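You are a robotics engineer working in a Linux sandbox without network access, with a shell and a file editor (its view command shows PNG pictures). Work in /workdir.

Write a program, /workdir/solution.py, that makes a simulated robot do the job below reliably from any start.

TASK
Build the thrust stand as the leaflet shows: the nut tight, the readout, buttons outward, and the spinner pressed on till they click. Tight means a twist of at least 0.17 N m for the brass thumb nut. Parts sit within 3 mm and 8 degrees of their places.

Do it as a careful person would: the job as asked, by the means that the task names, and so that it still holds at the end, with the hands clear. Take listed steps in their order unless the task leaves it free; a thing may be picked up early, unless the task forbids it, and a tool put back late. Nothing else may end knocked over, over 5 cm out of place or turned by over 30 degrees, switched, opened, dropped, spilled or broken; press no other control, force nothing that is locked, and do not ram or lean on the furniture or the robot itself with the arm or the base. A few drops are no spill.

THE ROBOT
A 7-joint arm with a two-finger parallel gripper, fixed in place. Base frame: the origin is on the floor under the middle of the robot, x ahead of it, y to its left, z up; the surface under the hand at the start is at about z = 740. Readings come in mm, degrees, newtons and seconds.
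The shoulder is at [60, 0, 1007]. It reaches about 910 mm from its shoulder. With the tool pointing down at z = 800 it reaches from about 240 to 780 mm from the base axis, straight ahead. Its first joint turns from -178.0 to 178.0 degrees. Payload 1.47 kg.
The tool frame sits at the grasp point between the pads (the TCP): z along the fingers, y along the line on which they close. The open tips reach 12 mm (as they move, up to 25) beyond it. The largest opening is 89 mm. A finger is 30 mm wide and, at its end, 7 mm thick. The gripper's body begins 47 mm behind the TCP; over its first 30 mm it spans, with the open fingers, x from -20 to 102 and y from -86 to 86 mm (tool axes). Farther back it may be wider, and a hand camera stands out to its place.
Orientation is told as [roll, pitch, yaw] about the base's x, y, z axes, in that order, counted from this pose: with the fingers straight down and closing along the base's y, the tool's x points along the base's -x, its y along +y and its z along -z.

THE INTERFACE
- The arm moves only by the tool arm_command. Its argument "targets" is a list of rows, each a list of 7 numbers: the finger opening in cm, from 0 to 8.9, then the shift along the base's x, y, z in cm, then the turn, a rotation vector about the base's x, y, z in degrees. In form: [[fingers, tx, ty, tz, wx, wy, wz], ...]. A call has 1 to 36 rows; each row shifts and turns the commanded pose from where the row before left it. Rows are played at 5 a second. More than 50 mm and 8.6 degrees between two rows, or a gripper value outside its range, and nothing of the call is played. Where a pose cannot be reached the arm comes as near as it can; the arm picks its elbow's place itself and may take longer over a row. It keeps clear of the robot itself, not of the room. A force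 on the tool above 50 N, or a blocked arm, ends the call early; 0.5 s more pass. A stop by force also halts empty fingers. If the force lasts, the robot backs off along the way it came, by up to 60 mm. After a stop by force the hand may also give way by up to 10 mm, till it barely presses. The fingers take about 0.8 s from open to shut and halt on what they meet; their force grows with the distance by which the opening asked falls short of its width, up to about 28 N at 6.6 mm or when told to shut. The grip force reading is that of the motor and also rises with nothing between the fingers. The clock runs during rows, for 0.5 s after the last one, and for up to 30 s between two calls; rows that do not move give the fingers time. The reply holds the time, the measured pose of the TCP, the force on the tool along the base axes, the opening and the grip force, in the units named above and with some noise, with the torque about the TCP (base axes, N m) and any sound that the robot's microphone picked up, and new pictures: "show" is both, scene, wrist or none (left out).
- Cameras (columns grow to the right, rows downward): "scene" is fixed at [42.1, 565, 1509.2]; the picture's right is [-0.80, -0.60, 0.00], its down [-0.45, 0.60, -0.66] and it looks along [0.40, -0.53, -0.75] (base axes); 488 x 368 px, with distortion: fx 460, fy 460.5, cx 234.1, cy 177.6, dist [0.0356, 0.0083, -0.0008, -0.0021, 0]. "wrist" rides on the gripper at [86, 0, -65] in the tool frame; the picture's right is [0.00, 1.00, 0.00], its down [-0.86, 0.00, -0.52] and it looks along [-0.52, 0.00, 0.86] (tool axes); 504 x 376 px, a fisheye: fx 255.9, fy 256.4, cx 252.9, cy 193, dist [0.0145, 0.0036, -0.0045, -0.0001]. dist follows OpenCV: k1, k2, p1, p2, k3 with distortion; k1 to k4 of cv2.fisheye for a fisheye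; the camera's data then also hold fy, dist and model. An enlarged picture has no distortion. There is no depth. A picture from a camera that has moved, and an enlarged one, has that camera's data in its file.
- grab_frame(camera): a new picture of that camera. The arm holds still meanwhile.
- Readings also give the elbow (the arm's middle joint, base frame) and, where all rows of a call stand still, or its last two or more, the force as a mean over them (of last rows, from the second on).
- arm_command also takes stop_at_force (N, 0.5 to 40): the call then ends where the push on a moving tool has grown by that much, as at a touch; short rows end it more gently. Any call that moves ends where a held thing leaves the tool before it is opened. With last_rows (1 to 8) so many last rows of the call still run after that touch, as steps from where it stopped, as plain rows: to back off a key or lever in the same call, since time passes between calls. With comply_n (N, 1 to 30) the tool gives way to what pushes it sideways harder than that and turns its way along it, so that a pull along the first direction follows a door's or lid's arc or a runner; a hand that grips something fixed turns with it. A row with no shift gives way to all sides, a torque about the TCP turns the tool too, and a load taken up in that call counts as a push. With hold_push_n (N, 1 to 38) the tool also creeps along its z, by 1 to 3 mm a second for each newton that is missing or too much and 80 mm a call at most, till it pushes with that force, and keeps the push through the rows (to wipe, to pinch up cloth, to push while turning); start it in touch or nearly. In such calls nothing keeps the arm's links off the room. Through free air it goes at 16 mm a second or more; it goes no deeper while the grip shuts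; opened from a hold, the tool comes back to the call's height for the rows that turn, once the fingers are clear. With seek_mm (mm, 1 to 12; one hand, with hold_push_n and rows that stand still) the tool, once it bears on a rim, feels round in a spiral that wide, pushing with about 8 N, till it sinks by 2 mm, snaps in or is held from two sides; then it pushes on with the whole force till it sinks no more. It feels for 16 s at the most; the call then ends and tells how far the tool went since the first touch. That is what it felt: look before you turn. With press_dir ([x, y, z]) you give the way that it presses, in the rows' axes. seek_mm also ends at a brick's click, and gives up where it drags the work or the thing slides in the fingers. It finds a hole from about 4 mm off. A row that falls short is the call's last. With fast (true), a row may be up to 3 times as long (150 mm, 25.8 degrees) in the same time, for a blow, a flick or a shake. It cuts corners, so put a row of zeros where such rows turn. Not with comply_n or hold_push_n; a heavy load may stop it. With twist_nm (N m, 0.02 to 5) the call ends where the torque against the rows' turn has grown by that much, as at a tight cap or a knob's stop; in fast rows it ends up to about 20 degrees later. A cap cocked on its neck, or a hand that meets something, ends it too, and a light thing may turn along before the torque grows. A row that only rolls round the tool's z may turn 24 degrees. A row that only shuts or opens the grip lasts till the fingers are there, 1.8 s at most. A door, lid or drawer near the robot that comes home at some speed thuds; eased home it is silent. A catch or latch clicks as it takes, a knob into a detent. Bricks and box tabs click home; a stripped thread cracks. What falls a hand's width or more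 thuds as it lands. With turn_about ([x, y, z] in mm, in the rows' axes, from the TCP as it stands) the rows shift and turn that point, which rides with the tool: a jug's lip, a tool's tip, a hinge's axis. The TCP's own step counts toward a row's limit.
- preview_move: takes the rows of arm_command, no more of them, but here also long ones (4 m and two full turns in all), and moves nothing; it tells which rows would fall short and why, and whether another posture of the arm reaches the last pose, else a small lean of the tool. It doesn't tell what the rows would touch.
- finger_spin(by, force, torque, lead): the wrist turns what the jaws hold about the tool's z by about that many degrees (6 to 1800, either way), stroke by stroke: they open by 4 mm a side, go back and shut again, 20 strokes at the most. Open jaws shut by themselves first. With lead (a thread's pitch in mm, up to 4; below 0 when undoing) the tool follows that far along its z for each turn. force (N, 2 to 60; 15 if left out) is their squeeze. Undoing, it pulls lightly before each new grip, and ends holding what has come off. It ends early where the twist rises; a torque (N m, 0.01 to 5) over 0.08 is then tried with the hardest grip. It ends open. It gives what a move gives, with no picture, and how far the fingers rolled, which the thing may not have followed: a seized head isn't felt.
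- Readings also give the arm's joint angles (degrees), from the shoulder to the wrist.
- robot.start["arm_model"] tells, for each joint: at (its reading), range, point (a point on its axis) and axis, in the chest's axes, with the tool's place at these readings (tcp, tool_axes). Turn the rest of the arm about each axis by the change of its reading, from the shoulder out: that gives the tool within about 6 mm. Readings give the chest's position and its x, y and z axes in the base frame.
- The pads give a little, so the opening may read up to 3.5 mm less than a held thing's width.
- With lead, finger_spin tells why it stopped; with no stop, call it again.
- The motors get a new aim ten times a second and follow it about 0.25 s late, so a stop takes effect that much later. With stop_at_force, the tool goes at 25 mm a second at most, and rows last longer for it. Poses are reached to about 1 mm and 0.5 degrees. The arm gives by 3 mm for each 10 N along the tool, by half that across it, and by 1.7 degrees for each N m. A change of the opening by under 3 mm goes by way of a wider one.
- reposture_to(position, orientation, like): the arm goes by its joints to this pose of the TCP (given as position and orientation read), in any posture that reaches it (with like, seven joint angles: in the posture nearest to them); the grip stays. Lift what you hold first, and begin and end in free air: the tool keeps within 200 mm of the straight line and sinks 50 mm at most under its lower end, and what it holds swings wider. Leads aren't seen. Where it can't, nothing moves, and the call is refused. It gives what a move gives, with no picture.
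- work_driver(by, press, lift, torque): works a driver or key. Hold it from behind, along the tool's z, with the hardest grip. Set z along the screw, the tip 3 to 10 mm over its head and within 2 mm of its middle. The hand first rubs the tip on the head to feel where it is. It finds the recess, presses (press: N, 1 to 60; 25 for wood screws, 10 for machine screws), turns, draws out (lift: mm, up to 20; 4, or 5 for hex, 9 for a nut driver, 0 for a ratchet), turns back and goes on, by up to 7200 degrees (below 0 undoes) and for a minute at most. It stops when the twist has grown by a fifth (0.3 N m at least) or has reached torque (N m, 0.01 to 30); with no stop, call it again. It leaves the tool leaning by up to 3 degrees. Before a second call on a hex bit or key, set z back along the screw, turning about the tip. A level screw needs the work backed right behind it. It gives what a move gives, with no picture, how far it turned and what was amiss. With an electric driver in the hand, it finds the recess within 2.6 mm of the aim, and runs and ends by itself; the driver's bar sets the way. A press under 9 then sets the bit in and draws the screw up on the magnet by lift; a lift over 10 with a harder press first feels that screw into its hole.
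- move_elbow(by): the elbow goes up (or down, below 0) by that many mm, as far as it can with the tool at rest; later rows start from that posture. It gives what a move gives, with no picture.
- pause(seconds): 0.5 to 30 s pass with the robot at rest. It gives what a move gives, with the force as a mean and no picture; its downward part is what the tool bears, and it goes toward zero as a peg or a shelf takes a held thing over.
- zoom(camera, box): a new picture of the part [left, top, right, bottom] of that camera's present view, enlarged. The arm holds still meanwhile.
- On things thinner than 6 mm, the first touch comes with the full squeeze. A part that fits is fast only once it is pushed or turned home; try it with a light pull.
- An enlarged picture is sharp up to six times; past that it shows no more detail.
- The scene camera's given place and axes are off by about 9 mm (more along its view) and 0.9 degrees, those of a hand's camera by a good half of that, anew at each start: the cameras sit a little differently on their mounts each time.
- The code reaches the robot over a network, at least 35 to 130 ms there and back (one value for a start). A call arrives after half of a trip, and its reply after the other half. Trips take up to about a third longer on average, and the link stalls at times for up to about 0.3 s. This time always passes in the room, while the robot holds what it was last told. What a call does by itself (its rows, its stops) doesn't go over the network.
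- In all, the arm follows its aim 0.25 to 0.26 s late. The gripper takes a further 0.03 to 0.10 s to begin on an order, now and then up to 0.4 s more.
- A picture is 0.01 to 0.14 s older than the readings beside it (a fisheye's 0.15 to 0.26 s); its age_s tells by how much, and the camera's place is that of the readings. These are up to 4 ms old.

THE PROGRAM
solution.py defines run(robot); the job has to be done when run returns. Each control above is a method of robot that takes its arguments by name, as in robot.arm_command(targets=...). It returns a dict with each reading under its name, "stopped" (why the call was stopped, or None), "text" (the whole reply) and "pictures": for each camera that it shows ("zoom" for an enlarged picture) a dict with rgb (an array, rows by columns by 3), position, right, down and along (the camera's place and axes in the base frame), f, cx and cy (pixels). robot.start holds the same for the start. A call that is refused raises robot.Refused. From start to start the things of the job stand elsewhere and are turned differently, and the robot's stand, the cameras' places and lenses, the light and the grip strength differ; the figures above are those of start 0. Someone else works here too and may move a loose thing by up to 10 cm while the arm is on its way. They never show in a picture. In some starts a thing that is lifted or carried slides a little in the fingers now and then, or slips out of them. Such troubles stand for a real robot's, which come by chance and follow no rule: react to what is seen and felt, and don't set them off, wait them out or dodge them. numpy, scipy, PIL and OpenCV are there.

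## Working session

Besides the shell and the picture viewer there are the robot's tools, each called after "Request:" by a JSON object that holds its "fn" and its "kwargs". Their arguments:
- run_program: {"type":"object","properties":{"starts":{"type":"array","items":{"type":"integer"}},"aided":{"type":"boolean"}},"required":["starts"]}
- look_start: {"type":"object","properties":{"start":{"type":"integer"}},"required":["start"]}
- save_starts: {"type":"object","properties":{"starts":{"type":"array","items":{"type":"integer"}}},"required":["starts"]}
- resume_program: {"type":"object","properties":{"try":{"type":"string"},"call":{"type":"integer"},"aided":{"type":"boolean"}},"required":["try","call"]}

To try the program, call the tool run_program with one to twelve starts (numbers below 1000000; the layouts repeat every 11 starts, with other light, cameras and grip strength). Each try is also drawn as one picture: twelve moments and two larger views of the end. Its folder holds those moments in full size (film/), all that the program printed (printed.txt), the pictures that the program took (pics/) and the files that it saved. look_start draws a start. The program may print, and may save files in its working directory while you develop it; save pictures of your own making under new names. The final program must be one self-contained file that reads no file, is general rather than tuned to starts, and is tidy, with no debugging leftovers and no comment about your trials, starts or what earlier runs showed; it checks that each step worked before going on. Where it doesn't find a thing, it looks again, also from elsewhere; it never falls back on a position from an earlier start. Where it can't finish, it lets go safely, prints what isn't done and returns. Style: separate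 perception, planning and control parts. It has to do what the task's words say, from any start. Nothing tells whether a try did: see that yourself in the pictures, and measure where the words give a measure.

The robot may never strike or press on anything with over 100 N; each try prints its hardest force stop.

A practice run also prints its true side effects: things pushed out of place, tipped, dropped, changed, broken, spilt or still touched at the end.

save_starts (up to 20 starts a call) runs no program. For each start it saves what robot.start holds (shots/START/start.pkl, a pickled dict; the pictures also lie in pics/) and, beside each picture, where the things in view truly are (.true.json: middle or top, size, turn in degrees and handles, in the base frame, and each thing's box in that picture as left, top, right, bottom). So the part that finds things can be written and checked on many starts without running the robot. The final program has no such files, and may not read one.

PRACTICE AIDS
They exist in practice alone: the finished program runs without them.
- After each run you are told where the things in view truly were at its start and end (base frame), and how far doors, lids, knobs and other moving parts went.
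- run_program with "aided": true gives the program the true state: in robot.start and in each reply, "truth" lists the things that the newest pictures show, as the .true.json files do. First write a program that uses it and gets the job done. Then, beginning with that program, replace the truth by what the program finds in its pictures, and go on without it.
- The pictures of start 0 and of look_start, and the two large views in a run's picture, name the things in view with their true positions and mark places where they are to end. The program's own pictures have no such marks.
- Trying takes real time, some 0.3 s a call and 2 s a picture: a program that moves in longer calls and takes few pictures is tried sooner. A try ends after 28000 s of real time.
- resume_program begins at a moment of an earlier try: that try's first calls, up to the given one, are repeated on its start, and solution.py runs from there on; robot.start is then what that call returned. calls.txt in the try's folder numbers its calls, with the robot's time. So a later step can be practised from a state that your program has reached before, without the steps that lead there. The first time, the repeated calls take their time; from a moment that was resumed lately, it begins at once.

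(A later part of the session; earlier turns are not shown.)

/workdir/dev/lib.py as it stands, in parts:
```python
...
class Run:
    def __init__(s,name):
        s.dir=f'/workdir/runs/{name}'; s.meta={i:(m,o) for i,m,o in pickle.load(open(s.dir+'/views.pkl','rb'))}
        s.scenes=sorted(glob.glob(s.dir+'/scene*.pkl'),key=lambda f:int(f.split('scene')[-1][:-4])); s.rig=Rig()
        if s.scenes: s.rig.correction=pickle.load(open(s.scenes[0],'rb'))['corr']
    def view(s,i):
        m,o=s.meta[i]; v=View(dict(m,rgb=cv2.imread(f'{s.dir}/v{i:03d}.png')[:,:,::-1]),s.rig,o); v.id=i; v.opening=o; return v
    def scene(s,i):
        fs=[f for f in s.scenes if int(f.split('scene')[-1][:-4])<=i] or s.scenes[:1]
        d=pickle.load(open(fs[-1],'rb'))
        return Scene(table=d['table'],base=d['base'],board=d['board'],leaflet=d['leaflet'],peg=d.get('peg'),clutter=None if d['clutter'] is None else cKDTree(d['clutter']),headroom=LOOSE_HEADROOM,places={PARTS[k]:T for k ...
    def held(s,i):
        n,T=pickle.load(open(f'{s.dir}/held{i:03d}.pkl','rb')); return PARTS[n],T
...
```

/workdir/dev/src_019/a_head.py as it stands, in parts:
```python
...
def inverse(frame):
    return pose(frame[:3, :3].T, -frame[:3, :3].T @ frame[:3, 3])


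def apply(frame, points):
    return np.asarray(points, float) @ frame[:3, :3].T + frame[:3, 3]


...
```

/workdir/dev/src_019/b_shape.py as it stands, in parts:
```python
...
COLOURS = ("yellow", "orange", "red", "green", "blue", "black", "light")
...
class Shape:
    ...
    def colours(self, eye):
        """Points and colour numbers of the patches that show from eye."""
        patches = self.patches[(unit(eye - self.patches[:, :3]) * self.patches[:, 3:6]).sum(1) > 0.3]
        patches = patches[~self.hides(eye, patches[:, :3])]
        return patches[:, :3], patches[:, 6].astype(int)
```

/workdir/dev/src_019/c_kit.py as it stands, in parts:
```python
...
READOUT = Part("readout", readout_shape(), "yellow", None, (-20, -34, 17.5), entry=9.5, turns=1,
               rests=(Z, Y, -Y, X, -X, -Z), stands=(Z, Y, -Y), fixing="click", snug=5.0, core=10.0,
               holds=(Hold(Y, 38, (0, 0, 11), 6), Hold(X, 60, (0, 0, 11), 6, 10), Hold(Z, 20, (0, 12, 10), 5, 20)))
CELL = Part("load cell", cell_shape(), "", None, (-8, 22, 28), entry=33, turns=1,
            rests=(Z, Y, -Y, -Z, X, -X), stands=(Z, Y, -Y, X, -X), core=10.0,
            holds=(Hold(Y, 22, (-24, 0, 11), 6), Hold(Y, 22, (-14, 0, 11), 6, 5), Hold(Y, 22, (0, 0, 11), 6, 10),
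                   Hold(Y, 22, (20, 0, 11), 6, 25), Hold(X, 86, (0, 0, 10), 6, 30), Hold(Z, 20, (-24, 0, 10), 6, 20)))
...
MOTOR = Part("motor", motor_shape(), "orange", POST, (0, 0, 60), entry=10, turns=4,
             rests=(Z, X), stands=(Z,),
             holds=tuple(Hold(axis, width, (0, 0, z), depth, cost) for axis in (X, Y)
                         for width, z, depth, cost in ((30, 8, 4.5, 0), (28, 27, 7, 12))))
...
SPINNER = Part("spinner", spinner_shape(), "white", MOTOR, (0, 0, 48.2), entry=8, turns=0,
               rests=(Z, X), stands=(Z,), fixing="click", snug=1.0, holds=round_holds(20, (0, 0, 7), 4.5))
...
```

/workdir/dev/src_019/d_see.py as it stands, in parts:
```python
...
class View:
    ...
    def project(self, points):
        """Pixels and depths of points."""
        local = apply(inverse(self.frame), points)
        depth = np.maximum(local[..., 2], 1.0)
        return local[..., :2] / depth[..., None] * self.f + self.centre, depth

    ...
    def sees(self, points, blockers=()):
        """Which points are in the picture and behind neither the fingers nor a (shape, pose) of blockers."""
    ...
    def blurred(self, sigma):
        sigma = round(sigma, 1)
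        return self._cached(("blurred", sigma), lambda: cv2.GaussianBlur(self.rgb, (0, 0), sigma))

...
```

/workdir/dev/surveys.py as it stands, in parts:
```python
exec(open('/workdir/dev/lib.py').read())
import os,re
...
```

View /tmp/m.png

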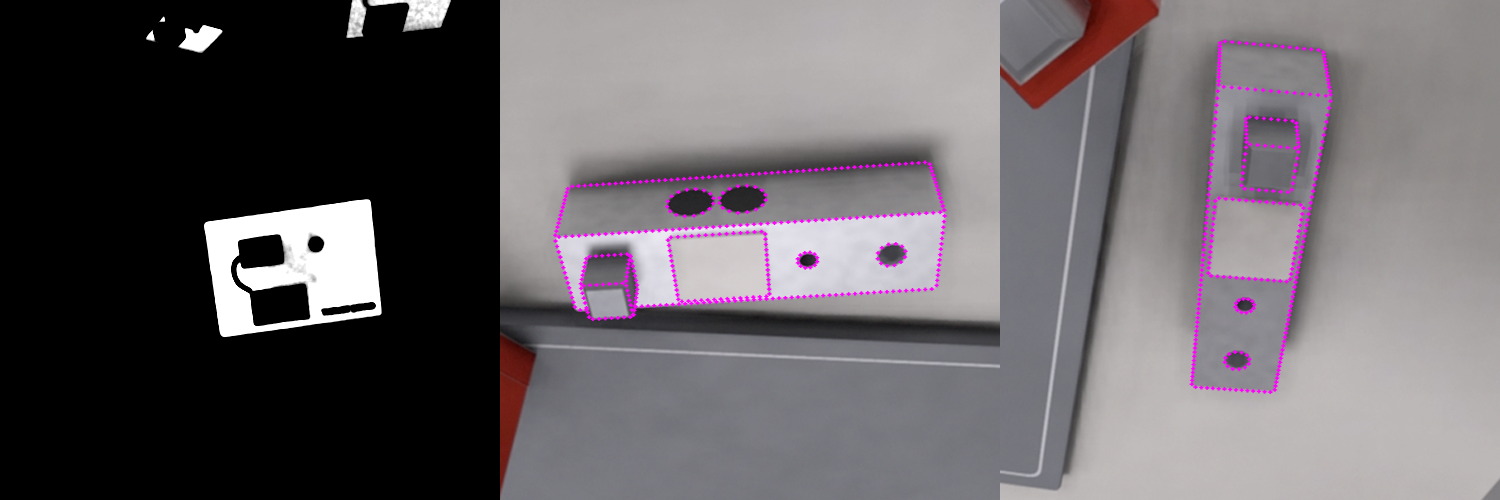

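```bash
cd /workdir; for s in 3 5 10; do echo == $s; cut -c1-170 runs/019_start$s/log.txt | grep -v "feel False\|shut\| base \|ACCEPT\|confirm True\|overlook\| flat" | sed 's/  */ /g' | cut -d']' -f2- | awk '!/^ inspect/ || /FAILED/ || /\] \[ ?[-0-9. ]+\] *$/'; done | cut -c1-150
```

```text
== 3
 calib [554.3 227.9 747.7 -0. -0. -88.8] [-2.2 3.4 -1. 0.3 0.2 -0.2] [0.74 0.68 0.74 0.7 0.76 0.66] [51, 55, 59, 63, 67, 71]
 sight propeller 0.69 [647.6 49.8 751.6 -0. -0. 106.3] 5
 sight motor post 0.52 [700.5 344.7 748. -0. -0. 61.5] 5
 sight readout 0.66 [439.1 325.2 749. 0.1 -13.1 0.3] 5
 sight motor 0.39 [712.7 25.1 747.3 0. 0. 42.3] 5
 sight thumb nut 0.69 [468.8 532.2 739.3 -0. 0. -0.1] 5
 sight load cell 0.48 [539.4 397. 749.5 0. 0. -86.6] 5
 sight spinner 0.53 [700.4 79.8 746.4 0. -0. -0.3] 5
 move readout FIT 38 56.0 tilt 14 0 at [ 0. 0. 29.]
 held 91 0.74 0.64 shift [-0.27 -0.12 -0.59] turn [ 0.08 -0.7 0.21]
 start off [-0.24 -0.26 9.48] [ 60. 26. -34. 116. 21. 44. 102.]
 feel True F [-1.3, -0.6, 0.2] w 37.9 off [ 0.06 -0.66 2.88]
 push (9.0, 6) F [0.8, 1.6, 2.0] w 37.9 off [-0.09 -0.61 0.58]
 note snap [59.6, 28.7, -33.2, 114.6, 21.5, 43.6, 102.8] 37.9 [520.0, 245.5, 794.1]
 push (27.0, 10) F [-0.3, -1.1, 4.9] w 37.9 off [-0.53 -0.82 -4.72]
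 inspect readout [519.8 247.3 766. 0. -0. -88.8] [0.79 0.81] [103, 107] [0.11 0.72 0. 0.05]
 move load cell FIT 22 40.0 tilt 0 0 at [-24. 0. 30.]
 held 127 0.6 0.52 shift [-0.04 0.08 -0.51] turn [ 0.1 -0. -0.49]
 start off [ 0.63 -0.14 38.26] [ 33. 28. -7. 100. 4. 52. -67.]
 feel True F [0.1, 0.3, -0.2] w 22.0 off [ 0.07 -0.24 -0.24]
 inspect load cell [576.7 236.1 776. -0. 0. -88.2] [0.77 0.76] [135, 139] [0.31 0.23 0. 0.59]
 move thumb nut FIT 24 42.0 tilt 0 0 at [ 0. 0. 29.]
 note stopped in row 18: the held thing left the tool; the commanded pose is now the measured on None [43.6, 30.0, -15.7, 96.6, 9.2, 54.6, 7.7] 0.1 [5
 TROUBLE stopped in row 18: the held thing left the tool; the commanded pose is now the measured one go fit
 inspect load cell [576.7 236.1 775.8 0. 0. -88.2] [0.73 0.7 ] [162, 166] [0.29 0.04 0. 0.65]
 sight thumb nut 0.61 [538.1 365.9 748.5 0. -0. 0. ] 171
 move thumb nut FIT 24 42.0 tilt 0 0 at [ 0. 0. 29.]
 held 206 0.64 0.51 shift [-0.02 -0.11 -0.62] turn [-0.2 0.27 0. ]
 start off [ 0.05 -0.39 11.89] [ 29. 28. -2. 100. 1. 52. -4.]
 feel True F [-0.2, 0.3, 0.5] w 23.5 off [0.35 0.11 0.09]
 inspect thumb nut [575.7 268.1 801.6 -0. -0. -0.1] [0.71 0.69] [214, 218] [0.18 5.9 0. 0. ]
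 spin False F [-0.1, 0.3, -0.1] w 36.7 
 note the twist at the wrist rose to the torque asked for None [38.2, 30.9, -12.9, 100.2, 10.1, 49.7, 94.6] 36.3 [575.4, 267.1, 823.3]
 spin True F [-0.3, -1.0, 0.1] w 36.3 
 inspect thumb nut [575.7 268. 795.6 -0. -0. 0.1] [0.68 0.69] [230, 234] [ 0.18 -0.1 0. 0. ]
 inspect load cell [576.6 236. 775.8 0. 0. -88.2] [0.7 0.69] [238, 242] [0.46 0.05 0. 0.52]
 move motor post DOWN [481.7 427.5 747.7 -0. 0. 75.4] 22 40.0 tilt 8 7 at [-2. 0. 60.]
 held 262 0.61 0.6 shift [-0.03 -0.1 -0.11] turn [ 0.05 0.09 -0.05]
 feel True F [0.2, 0.2, 0.7] w 22.1 
 move motor post FIT 22 40.0 tilt 0 0 at [ 0. 0. 60.]
 held 287 0.6 0.59 shift [-0.02 -0.13 -0.45] turn [-0.09 -0.09 -0.12]
 start off [-0.37 -0.03 16.72] [ 8. 22. 15. 104. -7. 54. -65.]
 feel True F [-0.1, 0.4, -0.1] w 22.4 off [-0.47 -0.03 -0.18]
 inspect motor post [577.1 204.1 795.6 -0. 0. 2.4] [0.74 0.69] [295, 299] [ 0.49 -0.19 0. 0.59]
 move motor FIT 30 48.0 tilt 0 0 at [ 0. 0. 28.]
 held 336 0.64 0.6 shift [ 0. -0.11 -0.05] turn [ 0.08 -0.45 -0.19]
 start off [ 0.69 -0.17 15.13] [ -4. 22. 30. 102. -13. 58. -62.]
 feel True F [-0.1, -1.1, 0.7] w 30.0 off [0.45 0.53 0.14]
 inspect motor [577.7 204.4 855.5 0. -0. 2.6] [0.68 0.67] [344, 348] [ 0.63 -0.05 0. 0.28]
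 move propeller FIT 14.8 32.8 tilt 0 0 at [ 0. 0. 27.]
 held 369 0.56 0.45 shift [-0.02 -0.29 -1.47] turn [0.12 0.35 0.06]
 start off [-0.14 -0.2 23.52] [-10. 21. 37. 99. -14. 65. -61.]
 feel True F [0.1, -0.2, 0.1] w 15.0 off [-0.03 0.21 0.82]
 inspect propeller [577.7 204.4 893.1 0. 0. 90.9] [0.66 0.6 ] [377, 381] [ 0.06 -0.14 0. 0.36]
 move spinner FIT 20 38.0 tilt 0 0 at [ 0. 0. 27.]
 held 401 0.52 0.54 shift [-0.05 -0.01 -0.02] turn [ 0. -1.46 -0. ]
 start off [-0.14 -0.17 12.39] [ 4. 18. 20. 98. -7. 65. 25.]
 feel True F [-0.2, 0.1, 0.4] w 20.2 off [0.06 0.13 0.29]
 inspect spinner [577.5 204.1 905.3 0. -0. 31.1] [0.71 0.76] [409, 413] [0.3 1.57 0. 0. ]
 PRESS_HOME spinner
 feel True F [0.3, -0.4, 1.2] w 0.0 
 note snap [1.4, 18.1, 22.9, 98.2, -7.9, 63.6, -64.3] 0.0 [582.5, 203.3, 953.0]
 push (33.0, 10) F [0.6, -0.1, 2.5] w 0.0 
 inspect spinner [577.6 204.4 904.1 -0. -0. 31.2] [0.73 0.68] [425, 429] [0.13 0.4 0. 0. ]
 inspect propeller [578. 204.3 893.9 -0. -0. 90.9] [0.52 0.59] [433, 437] [0.28 0.63 0. 0.33]
== 5
 calib [487.3 134.4 747.9 0. -0. -91. ] [ -0.6 5.9 -11.2 0.5 0.4 -0. ] [0.69 0.7 0.67 0.63 0.75 0.64] [51, 55, 59, 63, 67, 71]
 sight propeller 0.68 [573.2 -47.1 752.3 0. 0. 104.1] 6
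 sight motor post 0.66 [503.1 247.4 747.1 -0. -0. 40.5] 6
 sight readout 0.64 [567.5 253.3 749. -0. 0. 176.1] 6
 sight motor 0.47 [ 592.5 -161.6 740.5 -0. -0. 88. ] 6
 sight thumb nut 0.65 [558.8 324.3 747.9 0. 0. -0.1] 6
 sight load cell 0.49 [432. 329.6 749.5 0. 0. 59.2] 6
 sight spinner 0.59 [395.8 230.9 747.7 7.6 13.7 1.1] 6
 move readout FIT 38 51.0 tilt 0 0 at [ 0. 0. 29.]
 held 107 0.78 0.77 shift [ 0.13 -0.03 0. ] turn [ 0. -0.11 -0.25]
 start off [ 0.48 -0.25 9.61] [ 4. 8. 18. 138. -4. 35. -65.]
 feel True F [-0.3, 0.4, 0.9] w 38.1 off [ 0.43 -0.05 3.81]
 push (9.0, 7) F [1.7, 1.6, 2.0] w 38.1 off [ 0.13 -0.2 0.71]
 note snap [3.6, 9.6, 17.4, 138.2, -5.0, 32.6, -64.2] 38.1 [455.0, 154.7, 794.3]
 push (27.0, 10) F [1.3, 1.3, 3.8] w 38.1 off [-0.17 -0. -4.69]
 inspect readout [453.5 155. 766.2 -0. 0. -90.4] [0.69 0.82] [119, 123] [0.42 0.83 0. 0.63]
 move load cell FIT 22 40.0 tilt 0 0 at [-24. 0. 30.]
 held 144 0.58 0.56 shift [ 0.07 0.04 -0.31] turn [-0.02 -0.75 -0.21]
 start off [ 0.09 0.12 37.94] [ 18. 12. 2. 124. -1. 44. -68.]
 feel True F [2.0, -1.2, -0.9] w 22.0 off [ 0.09 -0.58 10.54]
 push (9.0, 9) F [1.4, 0.7, 1.4] w 22.0 off [ 0.08 -0.36 -0.33]
 inspect load cell [509.2 141.8 775.6 -0. 0. -90.6] [0.73 0.67] [154, 158] [ 0.28 -0.21 0. 0.39]
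 move thumb nut FIT 24 42.0 tilt 0 0 at [ 0. 0. 29.]
 held 178 0.62 0.58 shift [-0.02 0.11 -0.35] turn [ 0.22 0.06 -0. ]
 start off [ 0.14 0.71 11.91] [ 20. 12. 1. 124. -0. 44. -8.]
 feel True F [0.6, -0.1, 0.6] w 23.7 off [0.74 0.91 6.91]
 push (9.0, 8) F [1.0, -1.0, 1.0] w 23.0 off [1.08 0.72 5.51]
 held 184 0.57 0.39 shift [ 0.01 -0. -1.24] turn [-0.01 -2.87 -0. ]
 start off [-0.53 -1.44 11.99] [ 20. 10. 1. 127. -0. 39. -8.]
 feel True F [-0.4, -0.8, 0.4] w 23.0 off [-0.33 -0.44 7.69]
 push (9.0, 8) F [0.4, -0.1, 0.4] w 22.3 off [-1.43 -0.84 7.59]
 held 190 0.55 0.42 shift [ 0.03 -0.01 -0.8 ] turn [ 0.02 -0.06 0. ]
 start off [ 0.7 -0.4 11.79] [ 19. 11. 2. 127. 0. 40. -8.]
 feel True F [0.2, -0.3, 0.4] w 22.3 off [ 0.4 -0.2 0.19]
 inspect thumb nut [510.2 174.1 802.1 0. -0. -0.8] [0.69 0.69] [198, 202] [0.33 6.21 0. 0. ]
 spin False F [-0.4, -0.8, -0.2] w 35.5 
 note the twist at the wrist rose to the torque asked for None [25.0, 14.2, -4.1, 124.3, 1.7, 41.6, 107.1] 36.2 [511.0, 173.8, 826.1]
 spin True F [0.4, 0.4, 0.0] w 36.2 
 inspect thumb nut [510.2 174. 796.2 0. -0. -0.6] [0.69 0.68] [214, 218] [0.28 0.33 0. 0. ]
 inspect load cell [509.2 141.7 775.6 -0. 0. -90.6] [0.68 0.68] [222, 226] [ 0.43 -0.23 0. 0.33]
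 move motor post FIT 22 40.0 tilt 0 0 at [ 0. 0. 60.]
 held 247 0.6 0.55 shift [ 0.03 -0.11 0.23] turn [ 0.3 -0.57 -0.18]
 start off [-0.74 0.57 16.34] [ 22. 6. -8. 127. 1. 48. 14.]
 feel True F [-0.8, 0.1, 0.5] w 22.0 off [-0.04 -0.53 0.14]
 inspect motor post [508.6 109.6 795.2 0. 0. 90.1] [0.71 0.72] [255, 259] [ 0.29 -0.44 0. 0.69]
 move motor FIT 30 48.0 tilt 0 0 at [ 0. 0. 28.]
 held 287 0.51 0.51 shift [-0.01 -0.01 0.07] turn [ 0.14 -0.33 -0.15]
 start off [ 0.88 -0.24 15.37] [ 34. 4. -21. 125. 2. 52. 12.]
 feel True F [-0.6, 0.5, 0.3] w 29.9 off [ 0.08 -0.39 0.67]
 inspect motor [508.5 109.4 855.5 0. 0. 0.4] [0.67 0.67] [295, 299] [0.2 0.32 0. 0.28]
 move propeller FIT 14.8 32.8 tilt 0 0 at [ 0. 0. 27.]
 held 319 0.59 0.56 shift [-0.02 -0.22 -0.04] turn [ 0.28 -0.27 0.38]
 start off [ 0.8 -0.13 24.28] [ 62. 0. -48. 121. -0. 59. 105.]
 feel True F [0.1, 0.0, 0.3] w 15.3 off [ 0.2 0.17 -0.12]
 inspect propeller [508.8 109.3 893.7 0. 0. 88.6] [0.67 0.59] [327, 331] [0.25 0.51 0. 0.47]
 move spinner FIT 20 38.0 tilt 0 0 at [ 0. 0. 27.]
 held 352 0.48 0.54 shift [ 0.01 -0.06 0.39] turn [-0.14 -0.45 0. ]
 start off [-0.64 -0.28 12.15] [ 59. 0. -46. 121. 0. 59. 14.]
 feel True F [-0.1, -0.3, 1.5] w 19.5 off [-0.14 -0.28 0.25]
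 inspect spinner [508.9 109.6 905.4 0. 0. 58.6] [0.66 0.72] [360, 364] [0.44 1.68 0. 0. ]
 PRESS_HOME spinner
 feel True F [-0.6, 0.2, 0.8] w 0.0 
 note snap [85.4, 0.7, -72.2, 119.4, 0.9, 59.3, -76.3] 0.0 [517.1, 109.6, 953.0]
 push (33.0, 10) F [0.3, -0.1, 0.9] w 0.0 
 twisted [ 76.5 -25.3 -49.2 109.6 -19. 87.9 -58. ]
 REPOSTURE [ 13.5 -14.9 0.1 110.6 -0.1 84.2 0. ]
 inspect spinner [508.7 109.6 904.1 -0. 0. 58.5] [0.68 0.64] [378, 382] [0.22 0.37 0. 0. ]
 inspect propeller [508.8 109.1 893.3 0. -0. 88.7] [0.55 0.53] [386, 390] [0.44 0.09 0. 0.45]
== 10
 calib [439.9 85.8 747.9 0. 0. -90. ] [ 0.4 0.7 -0. -0.2 -0.2 -0.1] [0.7 0.66 0.65 0.67 0.72 0.64] [51, 55, 59, 63, 67, 71]
 sight propeller 0.7 [529.7 -94.4 751.3 0. 0. 105. ] 5
 sight motor post 0.63 [324.5 362. 738.9 0. -0. 27.3] 5
 sight readout 0.66 [607.9 241.8 748. -0. -0. 5.3] 5
 sight motor 0.49 [341.5 211.1 747.7 0. 0. 17.8] 5
 sight thumb nut 0.63 [298.9 302.1 739.3 -0. 0. -0.4] 5
 sight load cell 0.6 [534.1 344. 747.8 -0.9 11.2 87.3] 5
 sight spinner 0.49 [302.8 -25.6 736.5 -7.4 25.9 -2.8] 5
 move readout FIT 38 56.0 tilt 0 0 at [ 0. 0. 29.]
 held 92 0.74 0.62 shift [-0.26 -0.11 -0.5 ] turn [-0.09 0.33 0.07]
 start off [ 1.09 -0.77 9.42] [ 4. -4. 13. 151. 2. 33. -74.]
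 feel True F [0.1, 2.1, 0.1] w 37.9 off [0.19 0.43 4.52]
 push (9.0, 7) F [0.3, 0.4, 2.9] w 37.9 off [0.03 0.63 0.31]
 note snap [4.1, -0.9, 12.7, 151.2, 0.7, 29.5, -73.7] 37.9 [406.3, 104.2, 795.5]
 push (27.0, 10) F [0.9, -0.1, 4.3] w 37.9 off [-0.37 0.53 -4.98]
 inspect readout [406. 105.8 766.3 -0. -0. -90.1] [0.79 0.82] [104, 108] [0.14 0.87 0. 0.03]
 inspect load cell FAILED [534.1 344. 747.8 -0.9 11.2 87.3] 0.31 [112, 116]
 sight load cell 0.54 [533.3 344.1 748. 0.7 11. 87.4] 121
 move load cell FIT 22 40.0 tilt 11 0 at [-24. 0. 30.]
 held 155 0.63 0.59 shift [-0. -0.22 -0.23] turn [-0.06 -0.72 0.23]
 start off [-0.89 -0.38 38.15] [ 12. 1. 4. 138. 0. 40. -74.]
 feel True F [-0.2, -0.8, 0.4] w 22.1 off [ 0.11 -0.03 -0.19]
 inspect load cell [462.3 94.2 775.9 -0. 0. -89.9] [0.75 0.68] [163, 167] [ 0.33 -0.03 0. 0.09]
 move thumb nut FIT 24 42.0 tilt 0 0 at [ 0. 0. 29.]
 held 204 0.64 0.64 shift [-0.03 -0.02 -0.03] turn [ 0.13 -0.09 -0. ]
 start off [-1.59 -0.51 11.71] [ 3. 2. 14. 138. -0. 40. -12.]
 feel True F [0.1, -0.4, 0.2] w 23.6 off [ 0.01 -0.41 6.01]
 push (9.0, 8) F [3.2, 0.4, -0.9] w 23.6 off [ 0.2 0.03 -0.08]
 inspect thumb nut [462. 125.6 802.3 -0. 0. -0.4] [0.67 0.7 ] [214, 218] [0.22 6.33 0. 0. ]
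 spin False F [1.1, -0.7, 0.0] w 35.8 
 note the twist at the wrist rose to the torque asked for None [11.4, 4.0, 5.7, 138.1, 0.0, 37.7, 75.4] 34.4 [462.2, 124.6, 826.4]
 spin True F [0.3, 0.7, -0.7] w 34.4 
 inspect thumb nut [462.4 125.8 796.6 0. 0. -0.7] [0.61 0.68] [230, 234] [0.62 0.66 0. 0. ]
 inspect load cell [462.3 93.9 776. 0. 0. -89.9] [0.66 0.66] [238, 242] [0.59 0.1 0. 0.13]
 move motor post FIT 22 40.0 tilt 0 0 at [ 0. 0. 60.]
 held 262 0.55 0.5 shift [ 0.01 -0.11 -0.67] turn [-0.1 -0.03 0.01]
 start off [ 1.04 -0.16 16.68] [-13. -4. 21. 138. 2. 46. 7.]
 feel True F [0.2, 0.3, -0.1] w 21.7 off [ 0.84 -0.66 9.68]
 push (9.0, 9) F [0.8, 0.0, 0.6] w 21.7 off [ 0.03 -0.36 -0.22]
 inspect motor post [ 462.3 61.8 796.2 0. 0. -180. ] [0.69 0.66] [272, 276] [0.2 0.18 0. 0.06]
 move motor FIT 30 48.0 tilt 0 0 at [ 0. 0. 28.]
 note stopped in row 9: the held thing left the tool; the commanded pose is now the measured one None [11.1, -8.3, 26.7, 152.5, 6.5, 35.0, -166.1] 0.0
 TROUBLE stopped in row 9: the held thing left the tool; the commanded pose is now the measured one pick bring
 inspect motor post [462.2 61.8 796. 0. -0. 179.5] [0.67 0.73] [297, 301] [ 0.18 -0.08 0. 0.63]
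 sight motor 0.36 [ 492. -276.2 733.3 4.4 -21.6 82.8] 306
 twisted [ 24.3 -34. -39.3 120.3 -29.4 79. -134.3]
 REPOSTURE [-31.2 -15. -1.3 110.7 -0.4 84.2 0.4]
 inspect motor FAILED [ 492. -276.2 733.3 4.4 -21.6 82.8] 0.02 [323, 329]
 sight motor 0.35 [ 304.3 200.8 755.6 -170.7 -82.1 171. ] 306
 move motor DOWN [ 497.1 261. 763. -117.6 -90. 0. ] 30 48.0 tilt 0 8 at [20. 0. 5.]
 TROUBLE it has slipped in the fingers go set_down
 twisted [-14.4 -25.5 33.4 116.5 19.2 80.3 132.1]
 REPOSTURE [ 29.8 -14.9 1.1 110.5 0.3 84.4 -0.5]
 inspect motor post [ 462.2 61.7 796. 0. 0. -179. ] [0.68 0.68] [353, 357] [ 0.29 -0.03 0. 0.95]
 sight motor 0.3 [396.2 120.6 743. 0. -0. 54.8] 362
 inspect motor FAILED [396.2 120.6 743. 0. -0. 54.8] 0.43 []
 sight motor 0.43 [482.4 255. 761.9 167.2 -90. 83.4] 362
 move motor DOWN [ 510.1 285.8 748. 0. 0. -177.6] 30 48.0 tilt 25 68 at [16. 0. 26.]
 held 392 0.66 0.51 shift [-0.07 -0.5 0.08] turn [-0.43 -0.31 -0.73]
 feel True F [1.1, 0.2, 1.1] w 29.9 
 move motor FIT 30 48.0 tilt 0 0 at [ 0. 0. 28.]
 held 417 0.54 0.52 shift [-0.06 -0.12 0.08] turn [-0.06 0.71 0. ]
 start off [-0.53 0.84 14.94] [ 63. -12. -53. 136. -12. 51. 17.]
 feel True F [0.1, 0.0, 1.4] w 29.9 off [-0.33 -0.31 1.74]
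 push (9.0, 6) F [0.3, 1.0, 1.0] w 29.9 off [-1.68 -0.96 1.74]
 inspect motor [462.2 61.7 855.6 -0. -0. -88.9] [0.67 0.66] [427, 431] [ 0.03 -0.43 0. 0.11]
 move propeller FIT 14.8 32.8 tilt 0 0 at [ 0. 0. 27.]
 held 452 0.53 0.39 shift [-0.01 -0.31 -1.95] turn [0.12 0.07 0.6 ]
 TROUBLE it has slid too far in the fingers bring advance
 PUT_ASIDE
 held 456 0.5 0.5 shift [-0.03 0.08 -0.18] turn [0.18 0.29 0.02]
 feel True F [-0.6, -0.1, 0.7] w 15.2 
 inspect motor [462.4 61.7 855.5 -0. -0. -88.5] [0.68 0.66] [465, 469] [ 0.19 -0.49 0. 0.42]
 move propeller FIT 14.8 32.8 tilt 0 0 at [ 0. 0. 27.]
 held 489 0.56 0.49 shift [-0.02 -0.21 -0.79] turn [0.1 0.37 0.07]
 start off [ 0.7 -0.1 24.43] [ 17. -10. -7. 132. -2. 59. -80.]
 feel True F [-0.2, -0.6, 1.5] w 14.8 off [ 0. -0. 1.13]
 inspect propeller [462.1 61.4 893.2 0. 0. 90.1] [0.66 0.66] [497, 501] [ 0.44 -0.06 0. 0.11]
 move spinner FIT 20 38.0 tilt 0 0 at [ 6. -0. 27.]
 held 521 0.36 0.37 shift [-0.03 -0.05 -0.26] turn [-0.05 -1.35 -0. ]
 start off [ 0.05 -1.17 12.43] [ 8. -9. 0. 131. 0. 58. 8.]
 feel True F [-0.3, 0.2, 0.9] w 19.9 off [ 0.31 -0.17 0.54]
 inspect spinner [462.6 61.6 905.7 0. -0. -0.2] [0.6 0.73] [529, 533] [0.22 2.02 0. 0. ]
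 PRESS_HOME spinner
 feel True F [1.3, 0.5, 1.1] w 0.2 
 note snap [19.2, -11.1, -10.0, 131.4, -2.2, 58.1, -79.3] 0.2 [467.8, 62.3, 953.3]
 push (33.0, 10) F [-0.1, 0.7, 2.7] w 0.2 
 inspect spinner [462.7 61.8 904.5 -0. -0. 0.5] [0.72 0.63] [545, 549] [0.29 0.75 0. 0. ]
 inspect propeller [462.5 61.5 894.1 0. -0. 90.1] [0.52 0.56] [553, 557] [0.19 0.93 0. 0.23]
```

```bash
cd /workdir; grep -n "hold_push" runs/019_start5/calls.txt | tail -3 | cut -c1-400; n=$(grep -n "hold_push" runs/019_start5/calls.txt | tail -1 | cut -d: -f1); sed -n "$((n-4)),$((n+1))p" runs/019_start5/calls.txt | cut -c1-300; grep -h -A8 PRESS_HOME runs/01[3-9]*/log.txt | grep "snap\|PRESS" | cut -c1-150 | head -40; grep -h "inspect spinner" runs/01[3-9]*/log.txt | grep "90[0-9]\.[0-9]" | cut -c1-120
```

```text
[1692  1229 #639] PRESS_HOME spinner
[1158   826 #415] PRESS_HOME spinner
[1176   837 #421]    note  snap [7.4, 18.0, 16.6, 97.5, -5.8, 63.5, -68.1] 0.0 [583.7, 209.1, 952.9]
[1355   977 #485] PRESS_HOME spinner
[1382  1003 #499] PRESS_HOME spinner
[1400  1017 #505]    note  snap [5.5, 34.7, 17.9, 73.1, -10.7, 71.7, -68.7] 0.0 [669.7, 195.3, 953.1]
[1915  1317 #602] PRESS_HOME spinner
[1928  1330 #607]    note stopped in row 5: the force on the tool changed by as much as was asked; the commanded pos snap [4.9, 21.4, 13.5, 91.7, -5.2
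[1956  1347 #618] PRESS_HOME spinner
[1919  1085 #533] PRESS_HOME spinner
[1939  1102 #539]    note  snap [19.2, -11.1, -10.0, 131.4, -2.2, 58.1, -79.3] 0.2 [467.8, 62.3, 953.3]
[1505   838 #413] PRESS_HOME spinner
[1532   855 #419]    note  snap [1.4, 18.1, 22.9, 98.2, -7.9, 63.6, -64.3] 0.0 [582.5, 203.3, 953.0]
[1404   764 #364] PRESS_HOME spinner
[1432   782 #370]    note  snap [85.4, 0.7, -72.2, 119.4, 0.9, 59.3, -76.3] 0.0 [517.1, 109.6, 953.0]
[2616  1575 #839] PRESS_HOME spinner
[2640  1592 #845]    note  snap [3.5, 8.6, 4.3, 109.4, -0.7, 60.0, -85.4] 0.1 [574.0, 68.6, 953.0]
[1692  1229 #639] inspect spinner [549.8 156.9 905.5  -0.    0.   88.3] [0.62 0.73] [635, 639] [0.42 1.56 0.   0.  ]
[1728  1256 #655] inspect spinner [549.6 156.8 905.3   0.    0.   89. ] [0.73 0.65] [651, 655] [0.38 1.28 0.   0.  ]
[1158   826 #415] inspect spinner [580.2 208.  905.2   0.    0.   92.8] [0.66 0.7 ] [411, 415] [0.26 1.55 0.   0.  ]
[1197   851 #431] inspect spinner [580.3 208.4 904.1   0.    0.   92.5] [0.73 0.69] [427, 431] [0.29 0.47 0.   0.  ]
[1355   977 #485] inspect spinner [ 664.8  195.2  905.1   -0.     0.  -147.3] [0.7  0.68] [481, 485] [0.29 1.28 0.   0. 
[1382  1003 #499] inspect spinner [ 665.   195.3  905.1    0.    -0.  -147.6] [0.69 0.71] [495, 499] [0.2  1.37 0.   0. 
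[1419  1031 #515] inspect spinner [ 664.8  195.5  903.6    0.    -0.  -148.4] [0.71 0.7 ] [511, 515] [ 0.12 -0.15  0.   
[1915  1317 #602] inspect spinner [ 612.5  161.   905.3   -0.    -0.  -120.3] [0.68 0.74] [598, 602] [0.25 1.48 0.   0. 
[1956  1347 #618] inspect spinner [ 612.7  161.3  905.4    0.    -0.  -121.2] [0.73 0.6 ] [614, 618] [0.11 1.64 0.   0. 
[1996  1375 #634] inspect spinner [ 612.7  161.5  905.3    0.    -0.  -121.7] [0.74 0.63] [630, 634] [0.29 1.51 0.   0. 
[1919  1085 #533] inspect spinner [462.6  61.6 905.7   0.   -0.   -0.2] [0.6  0.73] [529, 533] [0.22 2.02 0.   0.  ]
[1962  1116 #549] inspect spinner [462.7  61.8 904.5  -0.   -0.    0.5] [0.72 0.63] [545, 549] [0.29 0.75 0.   0.  ]
[1505   838 #413] inspect spinner [577.5 204.1 905.3   0.   -0.   31.1] [0.71 0.76] [409, 413] [0.3  1.57 0.   0.  ]
[1556   870 #429] inspect spinner [577.6 204.4 904.1  -0.   -0.   31.2] [0.73 0.68] [425, 429] [0.13 0.4  0.   0.  ]
[1404   764 #364] inspect spinner [508.9 109.6 905.4   0.    0.   58.6] [0.66 0.72] [360, 364] [0.44 1.68 0.   0.  ]
[1465   803 #382] inspect spinner [508.7 109.6 904.1  -0.    0.   58.5] [0.68 0.64] [378, 382] [0.22 0.37 0.   0.  ]
[2616  1575 #839] inspect spinner [568.5  67.7 905.1  -0.    0.  -87.1] [0.49 0.64] [835, 839] [0.19 1.1  0.   0.  ]
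[2663  1607 #855] inspect spinner [568.2  67.6 904.6   0.   -0.  -87. ] [0.65 0.58] [851, 855] [0.31 0.57 0.   0.  ]sed: invalid option -- '4'
Usage: sed [OPTION]... {script-only-if-no-other-script} [input-file]...

  -n, --quiet, --silent
                 suppress automatic printing of pattern space
      --debug
                 annotate program execution
  -e script, --expression=script
                 add the script to the commands to be executed
  -f script-file, --file=script-file
                 add the contents of script-file to the commands to be executed
  --follow-symlinks
                 follow symlinks when processing in place
  -i[SUFFIX], --in-place[=SUFFIX]
                 edit files in place (makes backup if SUFFIX supplied)
  -l N, --line-length=N
                 specify the desired line-wrap length for the 'l' command
  --posix
                 disable all GNU extensions.
  -E, -r, --regexp-extended
                 use extended regular expressions in the script
                 (for portability use POSIX -E).
  -s, --separate
                 consider files as separate rather than as a single,
                 continuous long stream.
      --sandbox
                 operate in sandbox mode (disable e/r/w commands).
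  -u, --unbuffered
                 load minimal amounts of data from the input files and flush
                 the output buffers more often
  -z, --null-data
                 separate lines by NUL characters
      --help     display this help and exit
      --version  output version information and exit

If no -e, --expression, -f, or --file option is given, then the first
non-option argument is taken as the sed script to interpret.  All
remaining arguments are names of input files; if no input files are
specified, then the standard input is read.

GNU sed home page: <https://www.gnu.org/software/sed/>.
General help using GNU software: <https://www.gnu.org/gethelp/>.
```

```bash
cd /workdir; cat > /tmp/t1.py <<'E'
exec(open('/workdir/dev/lib.py').read())
cv2.setNumThreads(1)
import os
for d in sorted(glob.glob('/workdir/runs/01[3-9]*')):
    if not os.path.exists(d+'/views.pkl'): continue
    R=Run(os.path.basename(d)); out=[]
    for f in sorted(glob.glob(d+'/held*.pkl')):
        i=int(f.split('held')[-1][:-4]); p,T=R.held(i)
        if p in (CELL,SPINNER,READOUT,MOTOR):
            v=R.view(i); pts,k=p.shape.colours(apply(inverse(T),v.eye)); pts=apply(T,pts); s=v.sees(pts)&(k==COLOURS.index('light'))
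            if s.any():
                px=v.project(pts[s])[0].astype(int); hsv=cv2.cvtColor(v.blurred(0.7)/255,cv2.COLOR_RGB2HSV)[px[:,1],px[:,0]]
                out.append(f"{p.name[:4]}{i} v{np.percentile(hsv[:,2],25):.2f} s{np.percentile(hsv[:,1],75):.2f}")
    sc=R.scene(0); vs=[R.view(i) for i in sorted(R.meta)[11:17]]
    pad=[]
    for v in vs:
        px=v.project(apply(sc.base,[(-44,-46,17),(4,-22,17),(-20,-22,17)]))[0].astype(int).clip(0,503); pad+=list(v.blurred(0.7).max(2)[px[:,1],px[:,0]]/255)
    print(d[-11:],'pad %.2f'%np.median(pad),' | '.join(out[:8]))
E
OMP_NUM_THREADS=1 python3 /tmp/t1.py
```

```text
/013_start0 pad 0.15 read77 v0.45 s0.17 | load108 v0.67 s0.07 | spin411 v0.28 s0.11
/015_start1 pad 0.13 read47 v0.36 s0.09 | load74 v0.69 s0.08
/015_start2 pad 0.15 read105 v0.51 s0.14 | load132 v0.62 s0.03
/015_start3 pad 0.15 read47 v0.45 s0.12 | load111 v0.64 s0.02 | spin271 v0.32 s0.03 | spin280 v0.31 s0.04 | spin289 v0.33 s0.04 | spin298 v0.32 s0.03 | spin300 v0.44 s0.06 | spin319 v0.52 s0.04
/015_start4 pad 0.13 read51 v0.32 s0.12 | load79 v0.30 s0.02 | load88 v0.28 s0.03 | spin222 v0.28 s0.03
/016_start1 pad 0.14 read173 v0.36 s0.11 | load209 v0.69 s0.08 | spin627 v0.29 s0.08
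/016_start2 pad 0.14 read101 v0.50 s0.14 | load137 v0.48 s0.03 | spin391 v0.33 s0.05 | spin397 v0.30 s0.06 | spin403 v0.32 s0.06
/016_start6 pad 0.13 read101 v0.55 s0.10 | read141 v0.47 s0.12 | load236 v0.45 s0.03 | spin473 v0.27 s0.06
/016_start7 pad 0.14 read100 v0.44 s0.20 | load336 v0.49 s0.12 | load360 v0.63 s0.13 | spin565 v0.50 s0.13 | spin590 v0.27 s0.16
/018_start0 pad 0.14 spin137 v0.23 s0.10
/018_start2 pad 0.14 
/018_start4 pad 0.12 spin128 v0.29 s0.02
/018_start8 pad 0.11 spin136 v0.30 s0.13
019_start10 pad 0.12 read92 v0.37 s0.15 | load155 v0.65 s0.04 | spin521 v0.27 s0.09
/019_start3 pad 0.15 read91 v0.41 s0.13 | load127 v0.63 s0.01 | spin401 v0.32 s0.04
/019_start5 pad 0.13 read107 v0.42 s0.13 | load144 v0.50 s0.07 | spin352 v0.35 s0.06
/019_start9 pad 0.32 read311 v0.34 s0.15 | load449 v0.23 s0.06 | load454 v0.41 s0.06 | load480 v0.24 s0.05 | load485 v0.40 s0.06 | load545 v0.61 s0.04 | spin827 v0.23 s0.07
```

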